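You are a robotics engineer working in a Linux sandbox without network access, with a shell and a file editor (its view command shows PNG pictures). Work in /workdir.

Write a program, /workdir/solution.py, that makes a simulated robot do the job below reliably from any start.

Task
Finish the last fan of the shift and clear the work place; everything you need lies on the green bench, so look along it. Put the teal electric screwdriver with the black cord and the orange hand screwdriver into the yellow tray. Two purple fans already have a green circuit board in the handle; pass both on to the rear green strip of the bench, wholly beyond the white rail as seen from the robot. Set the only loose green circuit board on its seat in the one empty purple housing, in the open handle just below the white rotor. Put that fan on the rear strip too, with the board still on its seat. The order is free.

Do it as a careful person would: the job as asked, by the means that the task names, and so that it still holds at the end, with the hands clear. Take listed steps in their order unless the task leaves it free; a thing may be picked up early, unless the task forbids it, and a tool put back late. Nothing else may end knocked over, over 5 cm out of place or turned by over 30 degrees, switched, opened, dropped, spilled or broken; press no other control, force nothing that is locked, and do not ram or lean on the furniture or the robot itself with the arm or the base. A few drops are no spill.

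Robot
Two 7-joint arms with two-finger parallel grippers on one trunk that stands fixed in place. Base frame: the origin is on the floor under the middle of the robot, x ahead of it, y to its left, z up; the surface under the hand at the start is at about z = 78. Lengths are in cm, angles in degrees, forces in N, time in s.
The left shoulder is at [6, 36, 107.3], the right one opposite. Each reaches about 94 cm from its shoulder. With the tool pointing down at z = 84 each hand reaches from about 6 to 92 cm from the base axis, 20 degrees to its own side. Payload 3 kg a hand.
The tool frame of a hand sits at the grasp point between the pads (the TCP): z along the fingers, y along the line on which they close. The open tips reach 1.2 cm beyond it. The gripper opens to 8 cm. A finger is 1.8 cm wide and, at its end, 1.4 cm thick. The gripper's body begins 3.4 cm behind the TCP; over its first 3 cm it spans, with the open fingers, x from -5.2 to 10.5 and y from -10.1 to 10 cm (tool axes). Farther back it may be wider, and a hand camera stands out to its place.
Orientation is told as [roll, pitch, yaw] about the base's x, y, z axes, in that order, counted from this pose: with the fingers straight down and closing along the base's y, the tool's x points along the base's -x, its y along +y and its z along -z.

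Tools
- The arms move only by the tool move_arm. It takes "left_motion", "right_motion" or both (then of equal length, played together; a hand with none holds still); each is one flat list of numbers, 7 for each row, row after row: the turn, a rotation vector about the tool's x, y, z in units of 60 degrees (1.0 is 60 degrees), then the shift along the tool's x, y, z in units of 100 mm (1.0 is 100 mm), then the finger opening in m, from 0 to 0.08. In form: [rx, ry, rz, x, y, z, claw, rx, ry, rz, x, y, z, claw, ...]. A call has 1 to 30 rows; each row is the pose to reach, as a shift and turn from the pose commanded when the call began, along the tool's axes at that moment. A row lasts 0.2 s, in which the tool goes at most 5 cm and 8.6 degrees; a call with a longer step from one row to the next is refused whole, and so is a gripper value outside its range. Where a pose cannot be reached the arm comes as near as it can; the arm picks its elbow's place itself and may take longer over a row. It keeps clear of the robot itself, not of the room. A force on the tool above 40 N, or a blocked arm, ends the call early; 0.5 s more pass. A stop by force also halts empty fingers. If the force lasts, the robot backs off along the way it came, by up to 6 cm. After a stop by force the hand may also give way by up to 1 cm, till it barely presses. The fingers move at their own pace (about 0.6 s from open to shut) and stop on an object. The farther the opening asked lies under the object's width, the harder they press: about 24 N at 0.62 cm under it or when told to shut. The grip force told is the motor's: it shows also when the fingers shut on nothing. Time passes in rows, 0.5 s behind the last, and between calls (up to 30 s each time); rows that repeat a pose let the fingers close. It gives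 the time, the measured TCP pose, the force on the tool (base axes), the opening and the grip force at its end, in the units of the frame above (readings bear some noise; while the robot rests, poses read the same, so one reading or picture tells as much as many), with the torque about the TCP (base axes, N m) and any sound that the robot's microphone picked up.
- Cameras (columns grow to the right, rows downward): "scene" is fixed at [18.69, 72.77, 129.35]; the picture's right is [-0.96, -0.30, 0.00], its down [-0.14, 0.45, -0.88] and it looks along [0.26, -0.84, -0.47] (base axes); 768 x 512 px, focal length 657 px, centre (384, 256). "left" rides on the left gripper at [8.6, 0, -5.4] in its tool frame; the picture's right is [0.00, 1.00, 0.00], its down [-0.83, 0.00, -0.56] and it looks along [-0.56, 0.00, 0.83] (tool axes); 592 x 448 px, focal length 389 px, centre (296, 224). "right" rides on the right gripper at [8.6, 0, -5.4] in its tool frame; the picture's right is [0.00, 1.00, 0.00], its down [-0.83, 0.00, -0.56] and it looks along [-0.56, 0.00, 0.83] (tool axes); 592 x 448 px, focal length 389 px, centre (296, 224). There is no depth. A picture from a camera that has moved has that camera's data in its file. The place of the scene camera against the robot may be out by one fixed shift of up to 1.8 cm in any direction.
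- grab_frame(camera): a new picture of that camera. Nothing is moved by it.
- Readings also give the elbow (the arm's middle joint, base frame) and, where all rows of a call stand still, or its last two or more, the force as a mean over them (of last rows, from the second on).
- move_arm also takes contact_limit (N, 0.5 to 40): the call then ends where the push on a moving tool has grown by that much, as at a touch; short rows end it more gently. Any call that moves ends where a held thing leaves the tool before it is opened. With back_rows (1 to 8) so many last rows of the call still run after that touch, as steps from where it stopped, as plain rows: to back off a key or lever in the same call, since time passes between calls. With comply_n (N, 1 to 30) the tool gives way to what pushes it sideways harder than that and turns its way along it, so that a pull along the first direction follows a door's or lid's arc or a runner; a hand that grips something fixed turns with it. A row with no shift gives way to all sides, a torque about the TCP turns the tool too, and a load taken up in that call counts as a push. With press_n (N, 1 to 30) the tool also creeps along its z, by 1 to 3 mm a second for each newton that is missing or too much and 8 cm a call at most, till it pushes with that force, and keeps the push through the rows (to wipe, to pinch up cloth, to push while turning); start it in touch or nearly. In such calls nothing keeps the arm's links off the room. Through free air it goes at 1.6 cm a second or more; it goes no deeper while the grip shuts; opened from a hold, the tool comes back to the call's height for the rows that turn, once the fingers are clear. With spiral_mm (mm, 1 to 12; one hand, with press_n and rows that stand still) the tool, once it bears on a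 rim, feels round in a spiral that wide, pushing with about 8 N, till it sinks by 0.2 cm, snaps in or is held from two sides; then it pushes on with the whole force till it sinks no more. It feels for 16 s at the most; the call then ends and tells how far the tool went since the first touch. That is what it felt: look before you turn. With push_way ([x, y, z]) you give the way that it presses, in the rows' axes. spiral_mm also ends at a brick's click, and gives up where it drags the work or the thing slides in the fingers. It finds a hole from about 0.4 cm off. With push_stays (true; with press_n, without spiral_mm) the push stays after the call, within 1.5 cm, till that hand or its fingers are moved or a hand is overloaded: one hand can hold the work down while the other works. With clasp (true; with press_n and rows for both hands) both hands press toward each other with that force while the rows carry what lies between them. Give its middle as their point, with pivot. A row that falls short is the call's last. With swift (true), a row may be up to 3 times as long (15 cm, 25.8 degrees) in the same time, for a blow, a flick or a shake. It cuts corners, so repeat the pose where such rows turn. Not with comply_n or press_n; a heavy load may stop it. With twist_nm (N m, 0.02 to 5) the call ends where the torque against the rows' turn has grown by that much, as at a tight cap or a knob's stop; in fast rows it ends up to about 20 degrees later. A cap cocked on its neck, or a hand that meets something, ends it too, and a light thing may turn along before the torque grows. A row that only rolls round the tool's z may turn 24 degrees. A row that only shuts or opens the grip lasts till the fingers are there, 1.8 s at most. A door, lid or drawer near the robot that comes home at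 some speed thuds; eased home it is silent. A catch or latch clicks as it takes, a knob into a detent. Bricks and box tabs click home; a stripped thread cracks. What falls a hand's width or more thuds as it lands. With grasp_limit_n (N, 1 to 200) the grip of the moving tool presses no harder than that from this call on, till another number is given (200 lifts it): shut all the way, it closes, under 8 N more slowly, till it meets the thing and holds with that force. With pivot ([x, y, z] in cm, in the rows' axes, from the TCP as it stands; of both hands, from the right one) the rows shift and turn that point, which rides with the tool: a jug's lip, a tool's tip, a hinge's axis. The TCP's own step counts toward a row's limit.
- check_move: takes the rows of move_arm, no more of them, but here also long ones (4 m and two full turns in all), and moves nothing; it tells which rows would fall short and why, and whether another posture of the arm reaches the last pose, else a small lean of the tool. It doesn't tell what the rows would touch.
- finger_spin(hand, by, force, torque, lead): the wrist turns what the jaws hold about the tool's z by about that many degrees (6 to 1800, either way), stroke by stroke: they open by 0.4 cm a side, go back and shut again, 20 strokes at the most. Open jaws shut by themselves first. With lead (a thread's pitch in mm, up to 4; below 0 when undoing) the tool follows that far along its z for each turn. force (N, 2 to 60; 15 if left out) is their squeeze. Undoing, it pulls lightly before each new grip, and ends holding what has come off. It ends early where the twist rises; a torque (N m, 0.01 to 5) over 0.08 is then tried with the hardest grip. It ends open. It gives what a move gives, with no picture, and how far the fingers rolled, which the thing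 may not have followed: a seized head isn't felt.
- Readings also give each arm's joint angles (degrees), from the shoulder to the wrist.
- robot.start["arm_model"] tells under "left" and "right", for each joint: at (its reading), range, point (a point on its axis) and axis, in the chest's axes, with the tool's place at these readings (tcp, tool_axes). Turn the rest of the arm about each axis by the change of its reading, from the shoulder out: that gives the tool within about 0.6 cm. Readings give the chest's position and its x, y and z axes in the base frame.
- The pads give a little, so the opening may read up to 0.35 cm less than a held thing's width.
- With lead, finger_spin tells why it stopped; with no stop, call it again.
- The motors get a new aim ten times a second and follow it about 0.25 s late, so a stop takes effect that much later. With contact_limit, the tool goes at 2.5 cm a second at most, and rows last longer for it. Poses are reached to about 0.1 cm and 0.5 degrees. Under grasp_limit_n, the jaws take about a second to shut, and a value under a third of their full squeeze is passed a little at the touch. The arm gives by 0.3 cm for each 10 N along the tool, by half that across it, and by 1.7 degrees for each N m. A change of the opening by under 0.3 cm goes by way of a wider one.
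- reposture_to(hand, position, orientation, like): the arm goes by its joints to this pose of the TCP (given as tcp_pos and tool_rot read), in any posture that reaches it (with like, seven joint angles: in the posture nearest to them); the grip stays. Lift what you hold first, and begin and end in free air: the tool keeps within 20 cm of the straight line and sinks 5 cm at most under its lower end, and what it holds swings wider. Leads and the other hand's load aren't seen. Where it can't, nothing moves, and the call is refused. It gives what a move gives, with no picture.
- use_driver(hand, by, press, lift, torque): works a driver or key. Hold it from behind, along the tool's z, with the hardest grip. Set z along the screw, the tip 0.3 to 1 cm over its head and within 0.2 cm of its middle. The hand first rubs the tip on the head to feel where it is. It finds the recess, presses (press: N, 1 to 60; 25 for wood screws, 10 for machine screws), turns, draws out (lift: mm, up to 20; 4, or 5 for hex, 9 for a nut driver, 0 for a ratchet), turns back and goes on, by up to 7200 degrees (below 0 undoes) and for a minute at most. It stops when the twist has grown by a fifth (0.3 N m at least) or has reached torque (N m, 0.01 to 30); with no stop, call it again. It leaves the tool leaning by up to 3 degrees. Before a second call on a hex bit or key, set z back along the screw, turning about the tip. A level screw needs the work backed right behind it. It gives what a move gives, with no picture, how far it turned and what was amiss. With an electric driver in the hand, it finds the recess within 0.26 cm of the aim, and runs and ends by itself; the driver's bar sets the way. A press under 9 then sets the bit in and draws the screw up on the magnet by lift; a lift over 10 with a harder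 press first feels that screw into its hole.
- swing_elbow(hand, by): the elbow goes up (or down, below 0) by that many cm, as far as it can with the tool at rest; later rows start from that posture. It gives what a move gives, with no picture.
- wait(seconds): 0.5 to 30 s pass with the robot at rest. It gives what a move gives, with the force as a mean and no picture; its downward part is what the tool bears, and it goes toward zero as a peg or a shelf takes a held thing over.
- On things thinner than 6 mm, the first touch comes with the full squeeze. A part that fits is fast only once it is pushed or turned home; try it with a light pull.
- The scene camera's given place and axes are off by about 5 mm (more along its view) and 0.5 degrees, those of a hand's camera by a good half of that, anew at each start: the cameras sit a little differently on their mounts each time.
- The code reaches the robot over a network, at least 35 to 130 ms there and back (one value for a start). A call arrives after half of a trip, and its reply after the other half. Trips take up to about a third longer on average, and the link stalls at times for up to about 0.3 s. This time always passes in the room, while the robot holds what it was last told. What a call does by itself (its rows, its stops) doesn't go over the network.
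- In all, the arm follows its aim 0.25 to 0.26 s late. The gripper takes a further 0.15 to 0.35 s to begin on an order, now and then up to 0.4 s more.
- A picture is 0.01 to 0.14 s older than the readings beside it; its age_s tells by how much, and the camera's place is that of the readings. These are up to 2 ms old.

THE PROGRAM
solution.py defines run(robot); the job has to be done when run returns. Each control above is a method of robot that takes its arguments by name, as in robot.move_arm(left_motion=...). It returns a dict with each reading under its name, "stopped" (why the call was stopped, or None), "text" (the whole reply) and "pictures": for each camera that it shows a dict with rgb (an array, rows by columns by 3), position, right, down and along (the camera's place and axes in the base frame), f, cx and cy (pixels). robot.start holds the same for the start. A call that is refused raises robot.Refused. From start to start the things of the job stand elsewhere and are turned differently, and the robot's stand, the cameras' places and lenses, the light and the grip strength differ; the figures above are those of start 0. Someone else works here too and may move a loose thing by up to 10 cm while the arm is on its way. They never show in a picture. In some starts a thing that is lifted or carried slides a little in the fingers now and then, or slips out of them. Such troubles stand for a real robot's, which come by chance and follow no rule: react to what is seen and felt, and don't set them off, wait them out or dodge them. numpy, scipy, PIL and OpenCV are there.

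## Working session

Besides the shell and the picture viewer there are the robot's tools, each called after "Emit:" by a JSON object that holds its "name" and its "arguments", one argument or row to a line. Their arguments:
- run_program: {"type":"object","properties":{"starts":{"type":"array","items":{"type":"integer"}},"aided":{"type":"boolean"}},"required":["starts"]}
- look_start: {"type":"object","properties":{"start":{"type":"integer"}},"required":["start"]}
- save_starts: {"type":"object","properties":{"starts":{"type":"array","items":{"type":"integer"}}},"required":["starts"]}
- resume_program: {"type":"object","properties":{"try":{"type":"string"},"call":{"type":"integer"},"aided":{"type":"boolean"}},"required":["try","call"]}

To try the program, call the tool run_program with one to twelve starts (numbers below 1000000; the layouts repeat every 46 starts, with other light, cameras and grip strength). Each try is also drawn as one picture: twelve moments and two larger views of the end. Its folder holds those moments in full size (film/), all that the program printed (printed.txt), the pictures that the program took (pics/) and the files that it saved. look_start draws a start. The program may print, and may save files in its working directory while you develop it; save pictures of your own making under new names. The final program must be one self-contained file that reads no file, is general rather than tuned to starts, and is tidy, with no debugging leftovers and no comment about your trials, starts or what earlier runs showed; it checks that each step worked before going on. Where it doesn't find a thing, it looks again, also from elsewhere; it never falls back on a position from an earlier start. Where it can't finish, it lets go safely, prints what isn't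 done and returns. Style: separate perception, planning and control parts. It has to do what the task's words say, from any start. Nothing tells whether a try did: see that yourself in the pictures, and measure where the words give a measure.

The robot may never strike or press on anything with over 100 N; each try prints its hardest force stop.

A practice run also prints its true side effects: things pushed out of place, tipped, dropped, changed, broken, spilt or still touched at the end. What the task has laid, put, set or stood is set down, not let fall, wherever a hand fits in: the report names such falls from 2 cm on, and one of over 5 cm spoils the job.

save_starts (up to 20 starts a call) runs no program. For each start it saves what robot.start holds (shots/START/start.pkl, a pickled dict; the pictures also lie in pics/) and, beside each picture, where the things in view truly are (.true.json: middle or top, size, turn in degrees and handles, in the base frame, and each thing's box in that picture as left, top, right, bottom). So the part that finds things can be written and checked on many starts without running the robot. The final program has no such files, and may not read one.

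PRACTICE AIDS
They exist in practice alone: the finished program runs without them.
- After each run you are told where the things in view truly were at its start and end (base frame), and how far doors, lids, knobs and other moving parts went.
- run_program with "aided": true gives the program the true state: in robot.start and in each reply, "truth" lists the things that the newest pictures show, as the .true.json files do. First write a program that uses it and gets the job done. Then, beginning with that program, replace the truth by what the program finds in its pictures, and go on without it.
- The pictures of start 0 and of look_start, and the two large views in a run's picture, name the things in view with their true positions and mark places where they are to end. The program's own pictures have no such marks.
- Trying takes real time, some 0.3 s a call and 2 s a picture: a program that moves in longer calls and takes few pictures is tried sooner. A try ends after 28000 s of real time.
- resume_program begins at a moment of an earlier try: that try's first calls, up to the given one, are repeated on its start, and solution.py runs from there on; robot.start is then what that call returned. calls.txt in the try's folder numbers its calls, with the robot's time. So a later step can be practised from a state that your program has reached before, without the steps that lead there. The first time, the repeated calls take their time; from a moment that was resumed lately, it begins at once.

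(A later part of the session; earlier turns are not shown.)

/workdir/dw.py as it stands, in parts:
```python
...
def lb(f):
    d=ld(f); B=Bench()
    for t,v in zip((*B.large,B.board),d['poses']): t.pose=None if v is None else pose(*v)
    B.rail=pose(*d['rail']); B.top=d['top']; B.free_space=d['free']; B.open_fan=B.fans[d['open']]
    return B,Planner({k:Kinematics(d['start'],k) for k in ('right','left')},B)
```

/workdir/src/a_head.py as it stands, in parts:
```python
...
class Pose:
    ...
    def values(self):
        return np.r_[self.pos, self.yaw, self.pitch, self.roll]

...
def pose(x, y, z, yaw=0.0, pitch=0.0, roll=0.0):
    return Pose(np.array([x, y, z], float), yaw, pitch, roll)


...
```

```bash
cd /workdir && cat src/e_control.py; cat dev_log.py; cat dw.py
```

```text
# ----------------------------------------------------------------------------------------------
# Control
# ----------------------------------------------------------------------------------------------

class Trouble(Exception):
    """A step did not go as planned."""


class Slipped(Trouble):
    """The held thing left the fingers."""


class Touched(Trouble):
    """The hand met something."""


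class FellShort(Trouble):
    """The arm's posture kept it from a pose."""


class Arm:
    """Moves one hand, and keeps track of where it was told to be (aim) and where it is (tool)."""
    ROWS_A_CALL = 20
    TOUCH = 5.0
    FREE_Z = BENCH_Z + 24.0

    def __init__(self, robot, side):
        self.robot, self.side = robot, side
        self.kinematics = Kinematics(robot.start, side)
        self.mount, self.mount_support = np.zeros(6), 0.0
        self.opening, self.held_width = WIDE_OPEN, 0.0
        self.discrepancies = []
        self.read(robot.start)
        self.aim = self.tool

    def read(self, reply):
        roll, pitch, yaw = reply[f"{self.side}_tool_rot"]
        self.tool = pose(*reply[f"{self.side}_tcp_pos"], yaw, pitch, roll)
        self.width = reply[f"{self.side}_gripper_width"]
        self.force = float(np.linalg.norm(reply[f"{self.side}_wrist_force"]))
        self.joints = np.array(reply[f"{self.side}_joint angles"], float)
        return reply

    def order(self, control, **arguments):
        try:
            return self.read(control(**arguments))["stopped"] or ""
        except self.robot.Refused as refusal:
            raise Trouble(f"a move was refused: {refusal}") from refusal

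    def picture(self):
        """A new view; until the camera is well calibrated, its sight of the open fingers serves for that too."""
        picture = self.robot.grab_frame(camera=self.side)["pictures"][self.side]
        tool = self.tool_at(picture)
        if self.mount_support < 0.92 and self.width > WIDE_OPEN - 0.05:
            mount, support = mount_from_fingers(picture, tool)
            if support > self.mount_support:
                self.mount[:], self.mount_support = mount, support
        return View(picture, tool, self.width, self.mount)

    def tool_at(self, picture):
        """Halfway between the last reading and what the picture tells, once their steady difference is taken out."""
        self.discrepancies.append(picture["position"] - self.tool.pos - self.tool.tool_axes @ CAMERA_OFFSET)
        return self.tool.shifted((self.discrepancies[-1] - np.median(self.discrepancies, axis=0)) / 2.0)

    def play(self, poses, **limits):
        """Run through poses that lie one row apart."""
        for first in range(0, len(poses), self.ROWS_A_CALL):
            part, axes, rows = poses[first:first + self.ROWS_A_CALL], self.aim.tool_axes, []
            for tool in part:
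                turn = Rotation.from_matrix(axes.T @ tool.tool_axes).as_rotvec(degrees=True)
                rows += [*(turn / 60.0), *((tool.pos - self.aim.pos) @ axes / 10.0), self.opening / 100.0]
            stopped = self.order(self.robot.move_arm, **{f"{self.side}_motion": [float(v) for v in rows]}, **limits)
            arrived = not stopped and distance(self.tool, part[-1]) < 1.0 and turn_between(self.tool, part[-1]) < 5.0
            self.aim = part[-1] if arrived else self.tool
            if "left the tool" in stopped or self.width < 0.5 * self.held_width - 0.05:
                self.held_width = 0.0
                raise Slipped("the held thing left the fingers")
            if stopped:
                raise Touched(stopped)
            if not arrived:
                raise FellShort(f"the {self.side} arm fell short")

    def move(self, *goals, step=4.0, turn=7.5, **limits):
        """Go through the goals in straight lines."""
        poses = [self.aim]
        for goal in goals:
            poses += straight(poses[-1], goal, step, turn)
        self.play(poses[1:], **limits)

    def swing(self, goal, step=4.0, turn=7.5):
        """Rise over all things, swing over to above the goal, and sink to it."""
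        start, end = (tool.at_height(max(tool.pos[2], TRAVEL_Z)) for tool in (self.aim, goal))
        self.play(straight(self.aim, start, step, turn) + self.kinematics.swing(start, end, step, turn)
                  + straight(end, goal, step, turn))

    def travel(self, goal):
        """Bring the empty hand to a pose, with the arm in about the posture that the plans count on."""
        with suppress(FellShort):
            self.swing(goal)
            if not self.kinematics.is_wound(self.joints, goal):
                return
        with suppress(Trouble):
            self.unwind(goal.at_height(max(goal.pos[2], self.FREE_Z)))
        self.swing(goal)

    def unwind(self, goal):
        """Rise into free air and go to a pose by the joints, in the posture that the plans count on."""
        joints = self.kinematics.inverse(goal)
        if joints is not None:
            with suppress(FellShort):
                self.move(self.aim.at_height(max(self.aim.pos[2], self.FREE_Z)))
            self.order(self.robot.reposture_to, hand=self.side, position=goal.pos.tolist(),
                       orientation=[float(goal.roll), float(goal.pitch), float(goal.yaw)], like=joints.tolist())
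            self.aim = self.tool

    def settle(self, goal, within=0.06, tries=3):
        """Take out what is left between the measured pose and the goal."""
        for _ in range(tries):
            if distance(self.tool, goal) < within and turn_between(self.tool, goal) < 10.0 * within:
                return
            if self.force > self.TOUCH:
                raise Touched("the hand bears on something")
            turned = goal.rot @ self.tool.rot.T @ self.aim.rot
            self.play([Pose.of(self.aim.pos + goal.pos - self.tool.pos, turned)] * 2)

    def fingers(self, opening, force=200):
        """Open or shut the fingers and wait till they stand."""
        self.opening = opening
        for _ in range(4):
            before = self.width
            self.play([self.aim] * 4, grasp_limit_n=force)
            if min(abs(self.width - opening), abs(self.width - before)) < 0.1:
                return

    def take(self, tool, grip):
        """Sink from above onto a grip and shut the fingers."""
        self.move(tool.backed(0.45), contact_limit=self.TOUCH)
        self.settle(tool.backed(0.45))
        self.move(tool, step=0.15)
        self.settle(tool)
        self.fingers(0.0, grip.force)
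        if abs(self.width - grip.width) > 0.28 * grip.width:
            raise Trouble(f"the fingers met {self.width:.1f} cm instead of {grip.width:.1f} cm")
        self.held_width = self.width

    def carry(self, path):
        self.move(path[0], step=1.0, turn=4.5)
        self.move(*path[1:], step=2.0, turn=4.5)

    def set_down(self, tool, leeway):
        """Sink till the held thing rests, let go and rise clear of it; it may rest leeway cm higher than planned."""
        with suppress(Touched):
            self.move(tool, contact_limit=self.TOUCH)
        if self.tool.pos[2] - tool.pos[2] > leeway:
            raise Touched("the held thing met something on its way down")
        self.release()

    def release(self, by=RELEASE):
        self.held_width = 0.0
        self.fingers(min(WIDE_OPEN, self.width + by))
        self.move(self.aim.raised(3.0), step=0.5)


import pickle as _pk, time as _time, traceback as _tb
_LOG=open('log.txt','w'); _T0=_time.time(); _N=[0]; _TR={}
def log(*a): print('%4.0f'%(_time.time()-_T0),*a,file=_LOG,flush=True)
def fmt(p):
    if isinstance(p,Pose): return '(%.2f %.2f %.2f|%.1f %.1f %.1f)'%(*p.pos,p.yaw,p.pitch,p.roll)
    if isinstance(p,Fit): return 'fit%.2f'%p.support+fmt(p.pose)
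    if isinstance(p,Thing): return p.model.name+(fmt(p.pose) if p.pose else '?')
    if isinstance(p,Grip): return 'g'+fmt(p.pose)
    if isinstance(p,Transfer): return f'{p.side} {fmt(p.grip)} -> {fmt(p.goal)}'
    if isinstance(p,View): return 'v%s'%getattr(p,'n','')
    if isinstance(p,(list,tuple)): return '['+' '.join(fmt(q) for q in p[:3])+(f' ..{len(p)}]' if len(p)>3 else ']')
    if isinstance(p,float): return '%.2f'%p
    if isinstance(p,(Arm,Job,Bench,Planner)): return getattr(p,'side','')
    if isinstance(p,Model): return p.name
    if isinstance(p,np.ndarray): return ''
    if callable(p): return ''
    return str(p)
def _trace(owner,name,before=False):
    f=getattr(owner,name) if owner else globals()[name]
    def g(*a,**k):
        t=' '.join(fmt(x) for x in a)
        if before: log('>',name,t)
        try: r=f(*a,**k)
        except Exception as e:
            log(' !',name,type(e).__name__,str(e)[:150]); raise
        if not before: log('  ',name,t,'=>',fmt(r))
        return r
    setattr(owner,name,g) if owner else globals().__setitem__(name,g)
_pic=Arm.picture
def _picture(arm):
    grab=arm.robot.grab_frame; got=[]
    class R:
        def grab_frame(s,**k): got.append(grab(**k)); return got[0]
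    rob=arm.robot; arm.robot=R()
    try: v=_pic(arm)
    finally: arm.robot=rob
    p=got[0]['pictures'][arm.side]; _N[0]+=1; v.n=_N[0]
    d={k:np.array(p[k]) for k in ['position','right','down','along','f','cx','cy']}
    d.update(jpg=cv2.imencode('.png',np.asarray(p['rgb']))[1],truth=got[0].get('truth'),side=arm.side,width=arm.width,tool=v.tool.values.tolist(),mount=arm.mount.copy())
    _pk.dump(d,open('v%d.pkl'%_N[0],'wb'))
    return v
Arm.picture=_picture
_rel=Arm.release
def _release(arm,*a):
    log('   release at',fmt(arm.tool),'w',arm.width,'F',arm.force.__round__(1)); _rel(arm,*a)
Arm.release=_release
_car=Arm.carry
def _carry(arm,path):
    log('   carry n',len(path),'z %.1f..%.1f'%(min(p.pos[2] for p in path),max(p.pos[2] for p in path)),'mid',path[len(path)//2].pos.round().tolist(),'w',arm.width); _car(arm,path)
Arm.carry=_carry
_si=Thing.still_in
def _still(th,v):
    f=fit_outline(th.model.edges,[v],th.pose); log('   still',fmt(v),'%.2f'%f.support,fmt(th.pose.inverse()@f.pose)); return _si(th,v)
Thing.still_in=_still
_cf=Bench.fit_near
def _confirm(b,th,v,g):
    r=_cf(b,th,v,g); log('   confirm',fmt(v),th.model.name,fmt(r),'moved %.1f'%(distance(g,r.pose) if r else -1)); return r
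Bench.fit_near=_confirm
_uw=Arm.unwind
def _unwind(arm,g):
    log('   unwind',arm.side,fmt(g),arm.joints.round().astype(int).tolist())
    try: _uw(arm,g)
    except Trouble as e: log('   unwind failed',str(e)[:200]); raise
Arm.unwind=_unwind
_rec=Job.recover
def _recover(job,t):
    log('   TROUBLE',type(t).__name__,str(t)[:140],fmt(job.busy.tool),job.busy.joints.round().astype(int).tolist()); _rec(job,t)
Job.recover=_recover
_seated=is_seated
def is_seated(b,**k):
    r=_seated(b,**k); log('   seated',r,fmt(SEAT.inverse()@b)); return r
_sg=Job.sight
def _sight(job):
    f0=job.bench.open_fan.pose
    r=_sg(job); log('   sight v%d'%_N[0],'corner',fmt(r[1]@pose(1.61,-1.42,-0.1)),'hold',fmt(job.hold),'fan',fmt(f0.inverse()@job.bench.open_fan.pose),'F %.1f'%job.busy.force); return r
Job.sight=_sight
_br=Job.bring
def _bring(job,th,t):
    b=job.bench; _pk.dump(dict(poses=[None if t.pose is None else t.pose.values for t in (*b.large,b.board)],rail=b.rail.values,top=b.top,free=b.free_space,open=b.fans.index(b.open_fan),start={k:v for k,v in job.busy.robot.start.items() if k in ('arm_model','chest position','chest axes')}),open('b%d.pkl'%_N[0],'wb'))
    return _br(job,th,t)
Job.bring=_bring
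for _n in ('pursue','bring','seat_board'): _trace(Job,_n,True)
for _n in ('emptiness','lead_crosses','fit_leaning_driver','fit_leaning_fan','board_on_fan','fit_tilted_board','mount_from_fan'): _trace(None,_n)
_run=run
def run(robot):
    try: _run(robot)
    except Exception: log(_tb.format_exc()); raise
    log('end')
_ord=Arm.order
def _order(arm,control,**k):
    s=_ord(arm,control,**k)
    if s or arm.force>8: log('   STOP',arm.side,fmt(arm.tool),'F %.0f'%arm.force,s[:110])
    return s
Arm.order=_order
from dv import *
S=build(*ALL)
globals().update({k:v for k,v in S.__dict__.items() if not k.startswith('__')})
def lv(f):
    d=ld(f); return S.View(d,S.pose(*d['tool']),d['width'],d['mount'].copy())
def lb(f):
    d=ld(f); B=Bench()
    for t,v in zip((*B.large,B.board),d['poses']): t.pose=None if v is None else pose(*v)
    B.rail=pose(*d['rail']); B.top=d['top']; B.free_space=d['free']; B.open_fan=B.fans[d['open']]
    return B,Planner({k:Kinematics(d['start'],k) for k in ('right','left')},B)
```

```bash
cd /workdir && cat src/f_job.py
```

```text
# ----------------------------------------------------------------------------------------------
# The job
# ----------------------------------------------------------------------------------------------

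class Unseen(Trouble):
    """A picture does not show what it should."""


class Impasse(Trouble):
    """A chore cannot go on as things lie."""


class Job:
    """Each chore looks first, does the next thing that is missing, and is done only when a look shows it."""
    ROUNDS, TRIES, SEATINGS = 4, 7, 3
    HOVER = 5.0
    # Tool poses of the left hand from which the bench is surveyed; the right hand mirrors them.
    TOURS = (((40, 44, 116, 0, 20), (40, 13, 116, 0, 20), (62, 25, 112, 0, 0)),
             ((50, 52, 112, 15, 30), (34, 28, 110, 0, 25), (50, 4, 110, -15, 30), (70, 12, 110, -15, 10)))
    PARKED = (42, 58, 112, 0, 0)

    def __init__(self, robot):
        self.arms = {side: Arm(robot, side) for side in ("right", "left")}
        self.bench = Bench()
        self.planner = Planner({side: arm.kinematics for side, arm in self.arms.items()}, self.bench)
        self.busy = self.arms["right"]
        self.load = self.hold = None
        self.finely_calibrated = set()
        self.seatings, self.board_in_place = 0, False
        self.done = {}

    @staticmethod
    def mirrored(side, station):
        sense = 1 if side == "left" else -1
        return pose(*np.multiply(station, (1, sense, 1, sense, 1)))

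    def park(self):
        self.busy.opening = WIDE_OPEN
        self.busy.travel(self.mirrored(self.busy.side, self.PARKED))

    def use(self, side):
        """One hand works at a time, with the other out of its way."""
        if side != self.busy.side:
            self.park()
            self.busy = self.arms[side]
        return self.busy

    def tour(self, stations):
        views = []
        for side in sorted(self.arms, key=lambda side: side != self.busy.side):
            arm = self.use(side)
            arm.opening = WIDE_OPEN
            for station in stations:
                with suppress(FellShort):
                    arm.travel(self.mirrored(side, station))
                views.append(arm.picture())
        return views

    def look(self, target, span, yaw, slant=0.0, side=None):
        sides = [side] if side else sorted(self.arms, key=lambda side: side != self.busy.side)
        for _ in range(3):
            side, tool = self.planner.viewpoint(sides, target, span, yaw, slant)
            if side is None:
                break
            arm = self.use(side)
            arm.opening = WIDE_OPEN
            try:
                arm.travel(tool)
                return arm.picture()
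            except FellShort:
                self.planner.missed[side].append(tool)
        raise Impasse("no camera gets a view of it")

    def guesses(self, thing):
        """Where a thing may lie: where it last was, then what a wider look shows, then what whole tours show."""
        if thing.pose is not None:
            last = thing.pose
            yield last
            yield from self.bench.candidates(thing, [self.look(last.pos, 36.0, self.busy.aim.yaw)])
        for stations in self.TOURS:
            yield from self.bench.candidates(thing, self.tour(stations))

    def find(self, thing, side=None):
        """Look closely at a thing, to know its pose; gives that view."""
        model = thing.model
        for guess in self.guesses(thing):
            yaw = guess.yaw + (90.0 if thing in self.bench.drivers else 0.0)
            yaw += 180.0 * (model is BOARD or abs(wrap(yaw - self.busy.aim.yaw)) > 90.0)
            view = self.look(thing.middle_at(guess), model.span, yaw, side=side)
            fit = self.bench.fit_near(thing, view, guess)
            if fit and thing in self.bench.drivers and self.bench.may_lean(thing, fit.pose):
                slanted = [self.look(thing.middle_at(fit.pose), model.span, yaw + turn, 25.0) for turn in (0.0, 180.0)]
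                fit = fit_leaning_driver(model, [view, *slanted], fit.pose)
            if fit and fit.support > model.least_support:
                thing.pose = fit.pose
                return view
        thing.pose = None
        raise Impasse(f"the {model.name} is nowhere to be seen")

    def survey(self):
        bench, views = self.bench, []
        self.use("left")
        for stations in self.TOURS:
            views += self.tour(stations)
            bench.read(views)
            if bench.rail and all(thing.pose for thing in (*bench.large, bench.board)):
                break
        if bench.rail is None:
            raise Impasse("the white rail is nowhere to be seen")
        scores = [emptiness(self.find(fan), fan.pose) for fan in bench.fans]
        bench.open_fan = bench.fans[int(np.argmax(scores))]
        with suppress(Impasse):
            self.find(bench.board)
        return True

    def pick(self, thing, side, grip):
        arm, tool = self.use(side), thing.pose @ grip.pose
        arm.opening = grip.opening
        try:
            arm.travel(tool.backed(self.HOVER))
            if not thing.still_in(arm.picture()):
                raise Trouble(f"the {thing.model.name} is no longer where it was")
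            arm.take(tool, grip)
        except Trouble:
            self.planner.failures[thing, side, grip] += 1
            raise
        self.load = (thing, grip, tool)
        self.planner.forget_failures(thing)
        return arm

    def carry(self, end, clearance=0.0):
        thing, grip, _ = self.load
        path = self.planner.safest_path(self.busy.side, thing, grip, self.busy.aim, end)
        if path is None:
            raise Trouble(f"the {thing.model.name} cannot be carried there")
        first, *rest = (tool.raised(clearance) for tool in path)
        self.busy.carry([first.at_height(max(first.pos[2], self.busy.aim.pos[2])), *rest])

    def put_down(self, tool, leeway=np.inf):
        thing, grip, _ = self.load
        self.busy.set_down(tool, leeway)
        thing.pose, self.load = tool @ grip.pose.inverse(), None

    def bring(self, thing, transfer):
        if not transfer:
            raise Impasse(f"no hand has a way to move the {thing.model.name}")
        self.pick(thing, transfer.side, transfer.grip)
        self.carry(transfer.goal @ transfer.grip.pose)
        self.put_down(transfer.goal @ transfer.grip.pose, leeway=1.9)

    def give_back(self):
        """Put the load, which may hang askew by now, back where it came from or, failing that, down where it is."""
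        origin = self.load[2]
        try:
            self.carry(origin, clearance=2.0)
        except Slipped:
            raise
        except Trouble:
            origin = self.busy.aim.at_height(origin.pos[2])
        self.put_down(origin)

    def recover(self, trouble):
        """Leave the hand empty, clear and in a good posture."""
        arm = self.busy
        if self.load and not isinstance(trouble, Slipped):
            with suppress(Trouble):
                self.give_back()
        if self.load:
            thing, grip, _ = self.load
            place, self.load = arm.tool @ grip.pose.inverse(), None
            thing.pose = pose(*place.pos[:2], BENCH_Z, place.yaw) @ thing.model.rest
        with suppress(Trouble):
            arm.release()
        if isinstance(trouble, FellShort):
            with suppress(Trouble):
                arm.unwind(self.mirrored(arm.side, self.PARKED))

    def stow(self, driver, other):
        """A screwdriver is stowed when it lies wholly in the tray, and leaves room there for the other."""
        bench, planner = self.bench, self.planner
        view = self.find(bench.tray)
        self.find(driver)
        for place in bench.candidates(other, [view])[:1]:
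            if view.shows(other.discs_at(place)[:, [0, 1, 3]]).all() and not (other.pose and is_near(place, other.pose, 1.5, 10.0)):
                other.pose = place
        if bench.in_tray(driver.discs) and (other.pose is None or bench.in_tray(other.discs) or planner.tray_spots(other)):
            return True
        self.bring(driver, planner.delivery(driver, planner.tray_spots(driver))
                   or (bench.may_lean(driver, driver.pose) and planner.relocation(driver)))
        return False

    def pass_on(self, fan):
        self.find(fan)
        if self.bench.past_rail(fan.discs).min() > 1.3:
            return True
        self.bring(fan, self.planner.delivery(fan, self.planner.rear_spots(fan)))
        return False

    def pass_on_last_fan(self):
        if not self.board_in_place:
            raise Impasse("its board is not seated")
        return self.pass_on(self.bench.open_fan)

    def calibrate_finely(self, side):
        """Views of the open fan from all sides correct a camera well enough for seating the board."""
        fan, arm = self.bench.open_fan, self.arms[side]
        if side in self.finely_calibrated:
            return
        views = [self.look(fan.pose.world([0.0, -0.5, 3.0]), 16.0, fan.pose.yaw + turn, slant, side)
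                 for turn, slant in ((180, 0), (90, 25), (0, 0), (-90, 25))]
        before = arm.mount.copy()
        fit = mount_from_fan(views, fan.pose)
        if fit.support < 0.7:
            arm.mount[:] = before
            raise Trouble("the views of the fan do not agree")
        fan.pose, arm.mount_support = fit.pose, 1.0
        self.finely_calibrated.add(side)

    def board_views(self, side):
        board = self.bench.board.pose
        return [self.look(board.pos, 14.0, board.yaw + turn, 35.0, side) for turn in (130.0, 230.0)]

    def measure_loose_board(self, side):
        board = self.bench.board
        fit = fit_tilted_board([self.find(board, side), *self.board_views(side)], board.pose)
        if fit.support < 0.6:
            raise Trouble("the views of the board do not agree")
        board.pose = fit.pose

    def look_into_fan(self):
        """A view of the open fan, and where the board lies on it, if it does."""
        board, fan = self.bench.board, self.bench.open_fan
        view = self.find(fan)
        place = board_on_fan(view, fan)
        for turn in (90.0, 180.0, 270.0):
            if place is None and (board.pose is None or gaps(board.pose.pos, fan.discs).min() < 0.5):
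                view = self.look(fan.pose.world(SEAT.pos), BOARD.span, fan.pose.yaw + turn)
                place = board_on_fan(view, fan)
        return view, place

    def measure_board_on_fan(self, top_view):
        """The poses of the open fan and of the board on it, from the same views."""
        board, fan = self.bench.board, self.bench.open_fan
        views = [top_view, *(self.look(board.pose.pos, 15.0, fan.pose.yaw + turn, 25.0) for turn in (90.0, 180.0))]
        fan.pose = fit_outline(FAN_SHELL, views, fan.pose, LEVEL).pose
        board.pose = fit_tilted_board([anchored(view, FAN_SHELL, fan.pose) for view in views], board.pose).pose

    def sight(self):
        """With the board held over the fan: measure both anew; gives the view and the board's pose in the fan's frame."""
        fan, view = self.bench.open_fan, self.busy.picture()
        hold, place = board_in_hand(view, self.hold), fan_under_hand(view, fan.pose)
        if hold is None or place is None:
            raise Unseen("the held board or the fan under it is not where it should be")
        self.hold, fan.pose = hold, pose(*place.pos[:2], max(place.pos[2], BENCH_Z - 0.05), place.yaw)
        return view, place.inverse() @ view.tool @ hold.inverse()

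    def guide(self, places, step):
        """Take the held board through places in the fan's frame."""
        for place in places:
            tool = self.bench.open_fan.pose @ place @ self.hold
            self.busy.move(tool, step=step, turn=2.0)
            self.busy.settle(tool, 0.05, 2)

    def follow(self, place, step):
        """Bring the held board to a place, and go after the fan as the leads push it away; gives the last sight."""
        for _ in range(3):
            self.guide([place], step)
            view, board = self.sight()
            if distance(board, place) < 0.18:
                break
        return view, board

    def dive(self):
        """Bring the held board from above the fan to under the motor's lead."""
        for place in WAY_IN:
            self.guide([place], 0.4)
            self.sight()
        self.load = None
        for lift in (0.0, -0.06, 0.06):
            *way_there, end = (place.raised(lift) for place in UNDER_LEAD)
            self.guide(way_there, 0.25)
            view, board = self.follow(end, 0.25)
            if lead_crosses(view, (self.bench.open_fan.pose @ board).world(BEHIND_SOCKET)):
                return

    def line_up(self):
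        """Bring the held board to just over the seat; while it is off to one side, it stays above the wall."""
        for _ in range(8):
            board = self.sight()[1]
            if is_near(board, OVER_SEAT, 0.1, 1.5):
                return
            self.guide([OVER_WALL if board.pos[0] - OVER_SEAT.pos[0] > 0.12 else OVER_SEAT], 0.1)

    def ease_in(self):
        """Go after the seat with the lowered board; tells whether a look shows it between the ribs."""
        board = self.sight()[1]
        for _ in range(2):
            if is_over_seat(board) and not is_seated(board, gap=0.2):
                self.guide(WAY_DOWN[-1:], 0.1)
                board = self.sight()[1]
        return is_seated(board, gap=0.2)

    def lower_onto_seat(self):
        """With the held board under the leads: line it up and lower it, anew if it does not go in."""
        for attempt in range(4):
            with suppress(Touched, Unseen):
                if attempt:
                    self.guide([OVER_SEAT], 0.1)
                self.line_up()
                self.follow(DIPPED, 0.1)
                self.guide(WAY_DOWN, 0.1)
            with suppress(Touched, Unseen):
                if self.ease_in():
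                    return

    def seat_board(self, side, under_lead):
        board, fan, grip = self.bench.board, self.bench.open_fan, SOCKET_GRIPS[0]
        arm, self.hold = self.pick(board, side, grip), grip.pose
        arm.move(arm.aim.raised(0.3 if under_lead else 1.0), step=0.3)
        arm.fingers(0.0, 2.0 * grip.force)
        if under_lead:
            self.load = None
            self.sight()
        else:
            self.carry(fan.pose @ replace(WAY_IN[0], pitch=0.0, roll=0.0) @ self.hold)
            self.dive()
        self.seatings, self.board_in_place = self.seatings + 1, False
        self.guide([*PAST_LEAD, OVER_WALL], 0.25)
        self.lower_onto_seat()
        arm.release(0.4)

    def fit_board(self):
        board, fan = self.bench.board, self.bench.open_fan
        view, on_fan = self.look_into_fan()
        self.board_in_place = False
        if on_fan:
            board.pose = on_fan
            self.measure_board_on_fan(view)
            self.board_in_place = is_over_seat(fan.pose.inverse() @ board.pose)
            if is_seated(fan.pose.inverse() @ board.pose):
                return True
            if self.board_in_place and self.seatings >= self.SEATINGS:
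                raise Impasse("it lies over its seat, but not flat on it")
        else:
            self.find(board)
        sides = self.planner.seating_sides()
        if not sides:
            self.bring(*self.planner.seating_aid())
            return False
        side = min(sides, key=lambda side: (self.planner.failures[board, side, SOCKET_GRIPS[0]] // 2,
                                            side not in self.finely_calibrated, side != self.busy.side))
        if on_fan and (side != self.busy.side or side not in self.finely_calibrated):
            self.calibrate_finely(side)
            self.use(side)
            return False
        self.calibrate_finely(side)
        if not on_fan:
            self.measure_loose_board(side)
        self.seat_board(side, distance(board.pose, fan.pose @ SEAT) < 1.0 and lead_crosses(view, board.pose.world(UNDER_MOTOR_LEAD)))
        return False

    def pursue(self, name, chore):
        """Repeat a chore till a look shows it done; tells whether it was done already."""
        self.done[name] = False
        for attempt in range(self.TRIES):
            try:
                if chore():
                    self.done[name] = True
                    return attempt == 0
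            except Impasse as impasse:
                print(f"{name}: {impasse}")
                break
            except Trouble as trouble:
                print(f"{name}: {trouble}")
                self.recover(trouble)
        return False

    def chores(self):
        bench = self.bench
        finished = [fan for fan in bench.fans if fan is not bench.open_fan]
        finished.sort(key=lambda fan: -fan.pose.pos[1])
        return {
            "first finished fan onto the rear strip": lambda: self.pass_on(finished[0]),
            "second finished fan onto the rear strip": lambda: self.pass_on(finished[1]),
            "board onto its seat": self.fit_board,
            "last fan onto the rear strip": self.pass_on_last_fan,
            "hand screwdriver into the tray": lambda: self.stow(*bench.drivers),
            "electric screwdriver into the tray": lambda: self.stow(*bench.drivers[::-1]),
        }

    def work(self):
        """Go round the chores till one whole round finds them all done."""
        self.pursue("survey of the bench, and with it the whole job", self.survey)
        chores = self.chores() if self.bench.open_fan else {}
        for _ in range(self.ROUNDS):
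            if all([self.pursue(name, chore) for name, chore in chores.items()]):
                break
        try:
            self.park()
        except Trouble as trouble:
            self.recover(trouble)


def run(robot):
    job = Job(robot)
    job.work()
    left_over = [name for name, done in job.done.items() if not done]
    print("Not done: " + "; ".join(left_over) if left_over else "All done.")
```

```bash
cd /workdir && grep -n -A8 "def fit_near" src_v34/c3_bench.py; for s in 15 9 104 16 18; do echo == $s; grep -n -E "STOP|TROUBLE" runs/037_start$s/log.txt | cut -c1-220; done; ls runs/037_start15 | head -30
```

```text
202:    def fit_near(self, thing, view, guess):
203-        """A thing's fit in a close look, or None if it does not lie about where it was guessed to."""
204-        anchor = guess.world(thing.model.anchor.points)[0, :2]
205-        places = self.matches(thing, [view], lambda spots: np.linalg.norm(spots - anchor, axis=1) < 3.0, 1)
206-        return refine(thing.model, [view], places[0]) if places else None
207-
208-    def may_lean(self, thing, place):
209-        """Whether a thing that seems to be at this place may lie partly on something else."""
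210-        discs = thing.discs_at(place)
== 15
56: 605    STOP right (55.94 6.27 84.51|175.5 -1.2 0.1) F 6 stopped in row 14 (right hand): the force on the tool passed its limit at 72 N (the readings are from after th
58: 605    TROUBLE Slipped the held thing left the fingers (55.94 6.27 84.51|175.5 -1.2 0.1) [0, 47, 46, 100, -41, 52, -112]
== 9
22: 207    STOP left (81.81 26.02 81.03|0.1 -0.2 0.0) F 1 stopped in row 1 (left hand): the force on the tool changed by as much as was asked; the commanded pose now li
32: 281    TROUBLE Trouble the views of the board do not agree (60.40 4.45 84.49|42.0 -0.7 -0.2) [12, 42, 28, 97, -26, 47, 10]
48: 479    STOP right (38.57 13.73 83.56|73.4 2.0 -0.2) F 0 stopped in row 6 (right hand): the held thing left the tool; the commanded pose is now the measured one
50: 479    TROUBLE Slipped the held thing left the fingers (38.57 13.73 83.56|73.4 2.0 -0.2) [22, 35, 36, 115, -31, 42, 4]
60: 533    TROUBLE Trouble the fingers met 0.0 cm instead of 0.9 cm (38.95 13.98 82.83|73.8 11.4 6.3) [25, 41, 35, 104, -24, 57, -2]
70: 579    TROUBLE Touched the hand bears on something (38.96 14.09 82.97|76.2 12.1 0.0) [28, 39, 32, 105, -29, 56, 0]
81: 664    STOP left (38.21 13.45 83.26|166.6 -0.2 0.0) F 1 stopped in row 3 (left hand): the held thing left the tool; the commanded pose is now the measured one
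83: 664    TROUBLE Slipped the held thing left the fingers (38.21 13.45 83.26|166.6 -0.2 0.0) [60, 6, -23, 157, 7, 18, -164]
== 104
14: 159    STOP left (71.91 34.16 82.43|179.9 -0.2 0.0) F 1 stopped in row 1 (left hand): the force on the tool changed by as much as was asked; the commanded pose now li
22: 221    STOP left (71.81 21.95 80.95|-179.6 0.4 0.1) F 10 
36: 351    STOP right (43.17 10.83 85.65|63.9 5.9 0.3) F 0 stopped in row 20 (right hand): the held thing left the tool; the commanded pose is now the measured one
38: 351    TROUBLE Slipped the held thing left the fingers (43.17 10.83 85.65|63.9 5.9 0.3) [20, 33, 33, 111, -25, 49, 4]
54: 474    STOP right (43.99 10.26 80.00|62.9 -2.6 -3.6) F 2 stopped in row 3 (right hand): the held thing left the tool; the commanded pose is now the measured one
56: 474    TROUBLE Slipped the held thing left the fingers (43.99 10.26 80.00|62.9 -2.6 -3.6) [21, 37, 29, 116, -38, 32, 15]
== 16
21: 195    STOP left (72.06 21.86 83.05|179.7 -0.2 -0.1) F 0 stopped in row 1 (left hand): the force on the tool changed by as much as was asked; the commanded pose now li
23: 195    TROUBLE Touched the held thing met something on its way down (72.06 21.86 83.05|179.7 -0.2 -0.1) [31, 42, -22, 96, 21, 45, -180]
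25: 211    STOP left (53.25 24.30 83.60|177.5 0.6 0.1) F 1 stopped in row 1 (left hand): the force on the tool changed by as much as was asked; the commanded pose now li
33: 291    STOP left (71.73 21.61 81.09|179.6 -0.2 0.0) F 1 stopped in row 1 (left hand): the force on the tool changed by as much as was asked; the commanded pose now li
62: 739    STOP left (38.13 1.77 82.89|-84.0 1.9 0.8) F 8 
== 18
21: 185    STOP left (81.98 20.03 82.82|-179.6 0.2 0.0) F 1 stopped in row 1 (left hand): the force on the tool changed by as much as was asked; the commanded pose now li
43: 376    TROUBLE Trouble the views of the board do not agree (57.47 0.82 84.69|-33.5 -0.7 -0.1) [30, 30, 5, 112, -4, 38, 3]
65: 643    TROUBLE FellShort the left arm fell short (38.97 10.85 83.87|-29.0 -2.2 1.1) [25, 27, 17, 121, 163, -33, -154]
b11.pkl
b14.pkl
b38.pkl
b42.pkl
calls.txt
film
film.png
log.txt
pics
printed.txt
solution.py
v1.pkl
v10.pkl
v100.pkl
v101.pkl
v102.pkl
v103.pkl
v104.pkl
v105.pkl
v106.pkl
v107.pkl
v108.pkl
v109.pkl
v11.pkl
v110.pkl
v111.pkl
v112.pkl
v113.pkl
v114.pkl
v115.pkl
```

```bash
cd /workdir && sed -n 40,75p runs/037_start15/log.txt | cut -c1-330; grep -n "72 N" runs/037_start15/calls.txt | cut -c1-900
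```

```text
 464    sight v32 corner (1.90 -2.08 3.51|0.0 0.6 0.3) hold (-1.17 -0.57 1.52|179.6 5.9 1.0) fan (-0.04 -0.01 -0.00|-0.3 -0.0 0.0) F 0.7
 472    sight v33 corner (1.78 -2.03 3.19|-0.2 2.2 7.7) hold (-1.14 -0.58 1.53|179.5 5.2 0.8) fan (0.01 -0.07 -0.05|0.3 -0.0 0.0) F 1.4
 513    sight v34 corner (1.73 -2.10 3.13|-0.7 0.7 2.8) hold (-1.07 -0.52 1.55|179.8 3.5 3.4) fan (0.05 -0.06 0.07|0.4 -0.0 0.0) F 3.5
 513    seated True (-0.03 0.09 0.15|-0.7 0.7 2.8)
 513    seated True (-0.03 0.09 0.15|-0.7 0.7 2.8)
 513    seated True (-0.03 0.09 0.15|-0.7 0.7 2.8)
 513    release at (38.41 5.85 82.91|77.9 2.8 0.6) w 0.92 F 3.5
 532    confirm v35 fan fit0.95(39.52 4.74 78.00|-103.6 0.0 0.0) moved 0.1
 533    board_on_fan v35 fan(39.52 4.74 78.00|-103.6 0.0 0.0) => (38.70 4.81 81.26|-103.6 0.5 -0.5)
 546    fit_tilted_board [v35 v36 v37] (38.70 4.81 81.26|-103.6 0.5 -0.5) => fit0.89(38.73 4.82 81.19|-103.5 0.9 0.2)
 546    seated True (-0.05 -0.04 0.03|0.0 0.9 0.2)
 546 > pursue  last fan onto the rear strip 
 551    confirm v38 fan fit0.94(39.51 4.75 78.00|-103.6 0.0 0.0) moved 0.0
 552 > bring  fan(39.51 4.75 78.00|-103.6 0.0 0.0) right g(0.00 -4.60 3.00|-90.0 -0.0 0.0) -> (76.49 4.05 78.00|-89.8 -0.0 0.0)
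 559    still v39 0.93 (0.01 0.01 0.00|0.0 -0.0 0.0)
 583    carry n 21 z 83.2..83.2 mid [53.0, 5.0, 83.0] w 4.2
 605    STOP right (55.94 6.27 84.51|175.5 -1.2 0.1) F 6 stopped in row 14 (right hand): the force on the tool passed its limit at 72 N (the readings are from after th
 605  ! bring Slipped the held thing left the fingers
 605    TROUBLE Slipped the held thing left the fingers (55.94 6.27 84.51|175.5 -1.2 0.1) [0, 47, 46, 100, -41, 52, -112]
 605    release at (55.94 6.27 84.51|175.5 -1.2 0.1) w 0.0 F 5.9
 646    fit_leaning_fan [v40] (61.80 3.99 78.00|-1.2 0.0 0.0) => fit0.15(63.06 5.29 79.96|-0.9 -7.5 1.9)
 657    fit_leaning_fan [v40] (61.76 4.39 78.00|0.6 0.0 0.0) => fit0.14(62.75 4.59 78.40|-1.7 -0.7 -12.3)
 657    confirm v40 fan fit0.09(61.76 4.39 78.00|0.6 0.0 0.0) moved 2.0
 682    confirm v42 fan fit0.91(51.52 7.88 78.00|-141.4 0.0 0.0) moved 0.2
 683 > bring  fan(51.52 7.88 78.00|-141.4 0.0 0.0) left g(0.00 -4.60 3.00|90.0 -0.0 0.0) -> (73.65 6.04 78.00|-149.8 -0.0 0.0)
 698    still v43 0.86 (0.07 0.05 0.00|-0.2 -0.0 0.0)
 721    carry n 13 z 83.2..83.2 mid [60.0, 11.0, 83.0] w 4.2
 743    release at (71.26 10.08 80.97|-59.6 0.1 -0.1) w 4.16 F 0.6
 754    confirm v44 fan fit0.87(73.63 6.12 78.00|-149.9 0.0 0.0) moved 0.1
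 754 > pursue  hand screwdriver into the tray 
 759    confirm v45 yellow tray None moved -1.0
 765    confirm v47 yellow tray None moved -1.0
 801    confirm v54 yellow tray None moved -1.0
 844    confirm v63 yellow tray None moved -1.0
 844 > pursue  electric screwdriver into the tray 
 850    unwind left (40.00 44.00 116.00|0.0 20.0 0.0) [-128, 41, 132, 127, -24, 104, 16]
```

```bash
cd /workdir && sed -n 8,36p runs/037_start16/log.txt | cut -c1-260; head -5 runs/037_start15/calls.txt | cut -c1-300; cat sh.py
```

```text
  93    confirm v10 circuit board fit0.97(47.94 14.34 78.44|-22.3 12.0 0.0) moved 0.2
  93 > pursue  first finished fan onto the rear strip 
  98    confirm v11 fan fit0.97(58.15 33.02 78.80|-96.0 0.0 0.0) moved 0.1
  98 > bring  fan(58.15 33.02 78.80|-96.0 0.0 0.0) left g(0.00 -4.60 3.00|-90.0 -0.0 0.0) -> (76.49 33.96 78.00|-90.2 -0.0 0.0)
 114    still v12 0.90 (0.06 -0.05 0.00|-0.0 -0.0 0.0)
 129    carry n 11 z 83.2..83.2 mid [63.0, 34.0, 83.0] w 4.19
 146    release at (71.85 34.05 80.97|179.8 0.4 0.0) w 4.14 F 2.6
 157    confirm v13 fan fit0.96(76.40 34.01 78.00|-90.3 0.0 0.0) moved 0.1
 157 > pursue  second finished fan onto the rear strip 
 162    confirm v14 fan fit0.96(58.05 23.76 78.80|-92.8 0.0 0.0) moved 0.1
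 162 > bring  fan(58.05 23.76 78.80|-92.8 0.0 0.0) left g(0.00 -4.60 3.00|-90.0 -0.0 0.0) -> (76.46 21.96 78.00|-90.2 -0.0 0.0)
 168    still v15 0.91 (0.01 0.07 0.00|-0.1 -0.0 0.0)
 181    carry n 11 z 83.2..83.2 mid [63.0, 23.0, 83.0] w 4.2
 195    STOP left (72.06 21.86 83.05|179.7 -0.2 -0.1) F 0 stopped in row 1 (left hand): the force on the tool changed by as much as was asked; the commanded pose now li
 195  ! bring Touched the held thing met something on its way down
 195    TROUBLE Touched the held thing met something on its way down (72.06 21.86 83.05|179.7 -0.2 -0.1) [31, 42, -22, 96, 21, 45, -180]
 195    carry n 11 z 85.2..85.2 mid [63.0, 23.0, 85.0] w 4.15
 211    STOP left (53.25 24.30 83.60|177.5 0.6 0.1) F 1 stopped in row 1 (left hand): the force on the tool changed by as much as was asked; the commanded pose now li
 211    release at (53.25 24.30 83.60|177.5 0.6 0.1) w 4.15 F 0.6
 220    release at (53.26 24.15 86.65|177.5 0.1 0.0) w 5.05 F 0.6
 240    fit_leaning_fan [v16] (55.43 24.10 78.00|-92.2 0.0 0.0) => fit0.93(56.22 24.12 77.74|-91.8 0.5 13.5)
 240    confirm v16 fan fit0.93(56.22 24.12 77.74|-91.8 0.5 13.5) moved 2.1
 240 > bring  fan(56.22 24.12 77.74|-91.8 0.5 13.5) left g(0.00 -4.60 3.00|-90.0 -0.0 0.0) -> (76.46 21.96 78.00|-90.2 -0.0 0.0)
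 253    still v17 0.93 (-0.01 0.11 -0.03|-0.2 -0.0 0.0)
 269    carry n 12 z 83.2..83.2 mid [62.0, 23.0, 83.0] w 4.19
 291    STOP left (71.73 21.61 81.09|179.6 -0.2 0.0) F 1 stopped in row 1 (left hand): the force on the tool changed by as much as was asked; the commanded pose now li
 291    release at (71.73 21.61 81.09|179.6 -0.2 0.0) w 4.19 F 0.6
 310    confirm v18 fan fit0.96(76.36 21.61 78.00|-90.7 0.0 0.0) moved 0.4
 310 > pursue  board onto its seat 
1 3.0 s move_arm
2 5.8 s move_arm
3 5.9 s grab_frame
4 9.1 s move_arm
5 9.2 s grab_frame
from dv import *
import sys
# sh.py cols scale crop(x0,x1,y0,y1|-) files...
cols=int(sys.argv[1]); sc=float(sys.argv[2]); c=[0,592,0,448] if sys.argv[3]=='-' else list(map(int,sys.argv[3].split(',')))
ims=[]
for f in sys.argv[4:]:
    im=ld(f)['rgb'] if f.endswith('pkl') else cv2.imread(f)[:,:,::-1]
    im=np.ascontiguousarray(im[c[2]:c[3],c[0]:c[1]]); cv2.putText(im,f.split('_start')[-1][:-4],(3,14),0,.5,(255,255,0),1); ims.append(im)
sheet('v/a.png',ims,cols,sc)
```

```bash
cd /workdir && python sh.py 3 0.75 - runs/037_start15/v{38,39,40,41,42,43}.pkl; cat runs/037_start15/printed.txt; awk '{print}' runs/037_start15/calls.txt | sed -n '150,200p' | tr '\n' ';'; ls runs/037_start15/film; python - <<'E'
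from dw import *
B,P=lb('runs/037_start15/b38.pkl')
for t in (*B.large,B.board): print(t.model.name, t.pose.values.round(1))
print(B.rail.values)
E
```

```text
last fan onto the rear strip: the held thing left the fingers
hand screwdriver into the tray: the yellow tray is nowhere to be seen
electric screwdriver into the tray: the yellow tray is nowhere to be seen
hand screwdriver into the tray: the yellow tray is nowhere to be seen
electric screwdriver into the tray: the yellow tray is nowhere to be seen
hand screwdriver into the tray: the yellow tray is nowhere to be seen
electric screwdriver into the tray: the yellow tray is nowhere to be seen
hand screwdriver into the tray: the yellow tray is nowhere to be seen
electric screwdriver into the tray: the yellow tray is nowhere to be seen
Not done: hand screwdriver into the tray; electric screwdriver into the tray
150 280.7 s move_arm;151 282.5 s move_arm;152 283.5 s move_arm;153 284.5 s move_arm;154 285.6 s move_arm;155 286.6 s move_arm;156 287.6 s move_arm;157 287.8 s grab_frame;158 290.3 s move_arm;159 292.4 s move_arm;160 294.6 s move_arm;161 294.7 s grab_frame;162 299.5 s move_arm;163 299.6 s grab_frame;164 303.3 s move_arm;165 303.4 s grab_frame;166 306.0 s move_arm;167 306.1 s grab_frame;168 312.5 s move_arm;169 312.6 s grab_frame;170 315.2 s move_arm;171 316.2 s move_arm;172 317.2 s move_arm;173 318.3 s move_arm;174 319.5 s move_arm;175 320.6 s move_arm;176 321.6 s move_arm;177 322.6 s move_arm;178 324.6 s move_arm;179 326.1 s move_arm;180 327.6 s move_arm;181 331.0 s move_arm;182 334.0 s move_arm;183 336.1 s move_arm;184 339.7 s move_arm;185 339.9 s grab_frame;186 364.6 s move_arm;187 364.8 s grab_frame;188 367.0 s move_arm;189 367.1 s grab_frame;190 373.2 s move_arm;191 376.0 s move_arm;192 380.6 s move_arm;193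 380.8 s grab_frame;194 383.3 s move_arm;195 384.4 s move_arm;196 385.4 s move_arm;197 386.4 s move_arm;198 387.9 s move_arm;199 388.9 s move_arm;200 389.9 s move_arm;00_0s.png
01_43s.png
02_80s.png
03_125s.png
04_176s.png
05_246s.png
06_340s.png
07_481s.png
08_664s.png
09_781s.png
10_920s.png
11_1050s.png
yellow tray [ 45.3 -34.   78.  -91.    0.    0. ]
fan [  39.5    4.8   78.  -103.6    0.     0. ]
fan [ 76.4  32.1  78.  -89.7   0.    0. ]
fan [ 76.4  20.1  78.  -89.7   0.    0. ]
hand screwdriver [  43.2   21.2   78.  -103.     0.     0. ]
electric screwdriver [ 25.  -21.1  78.   94.8   0.    0. ]
box of screws [ 38.2 -10.1  78.   76.5   0.    0. ]
circuit board [  38.7    4.8   81.2 -103.5    0.9    0.2]
[ 6.27063351e+01 -9.57566660e-04  7.80000000e+01  1.99715067e-01
  0.00000000e+00  0.00000000e+00]
```

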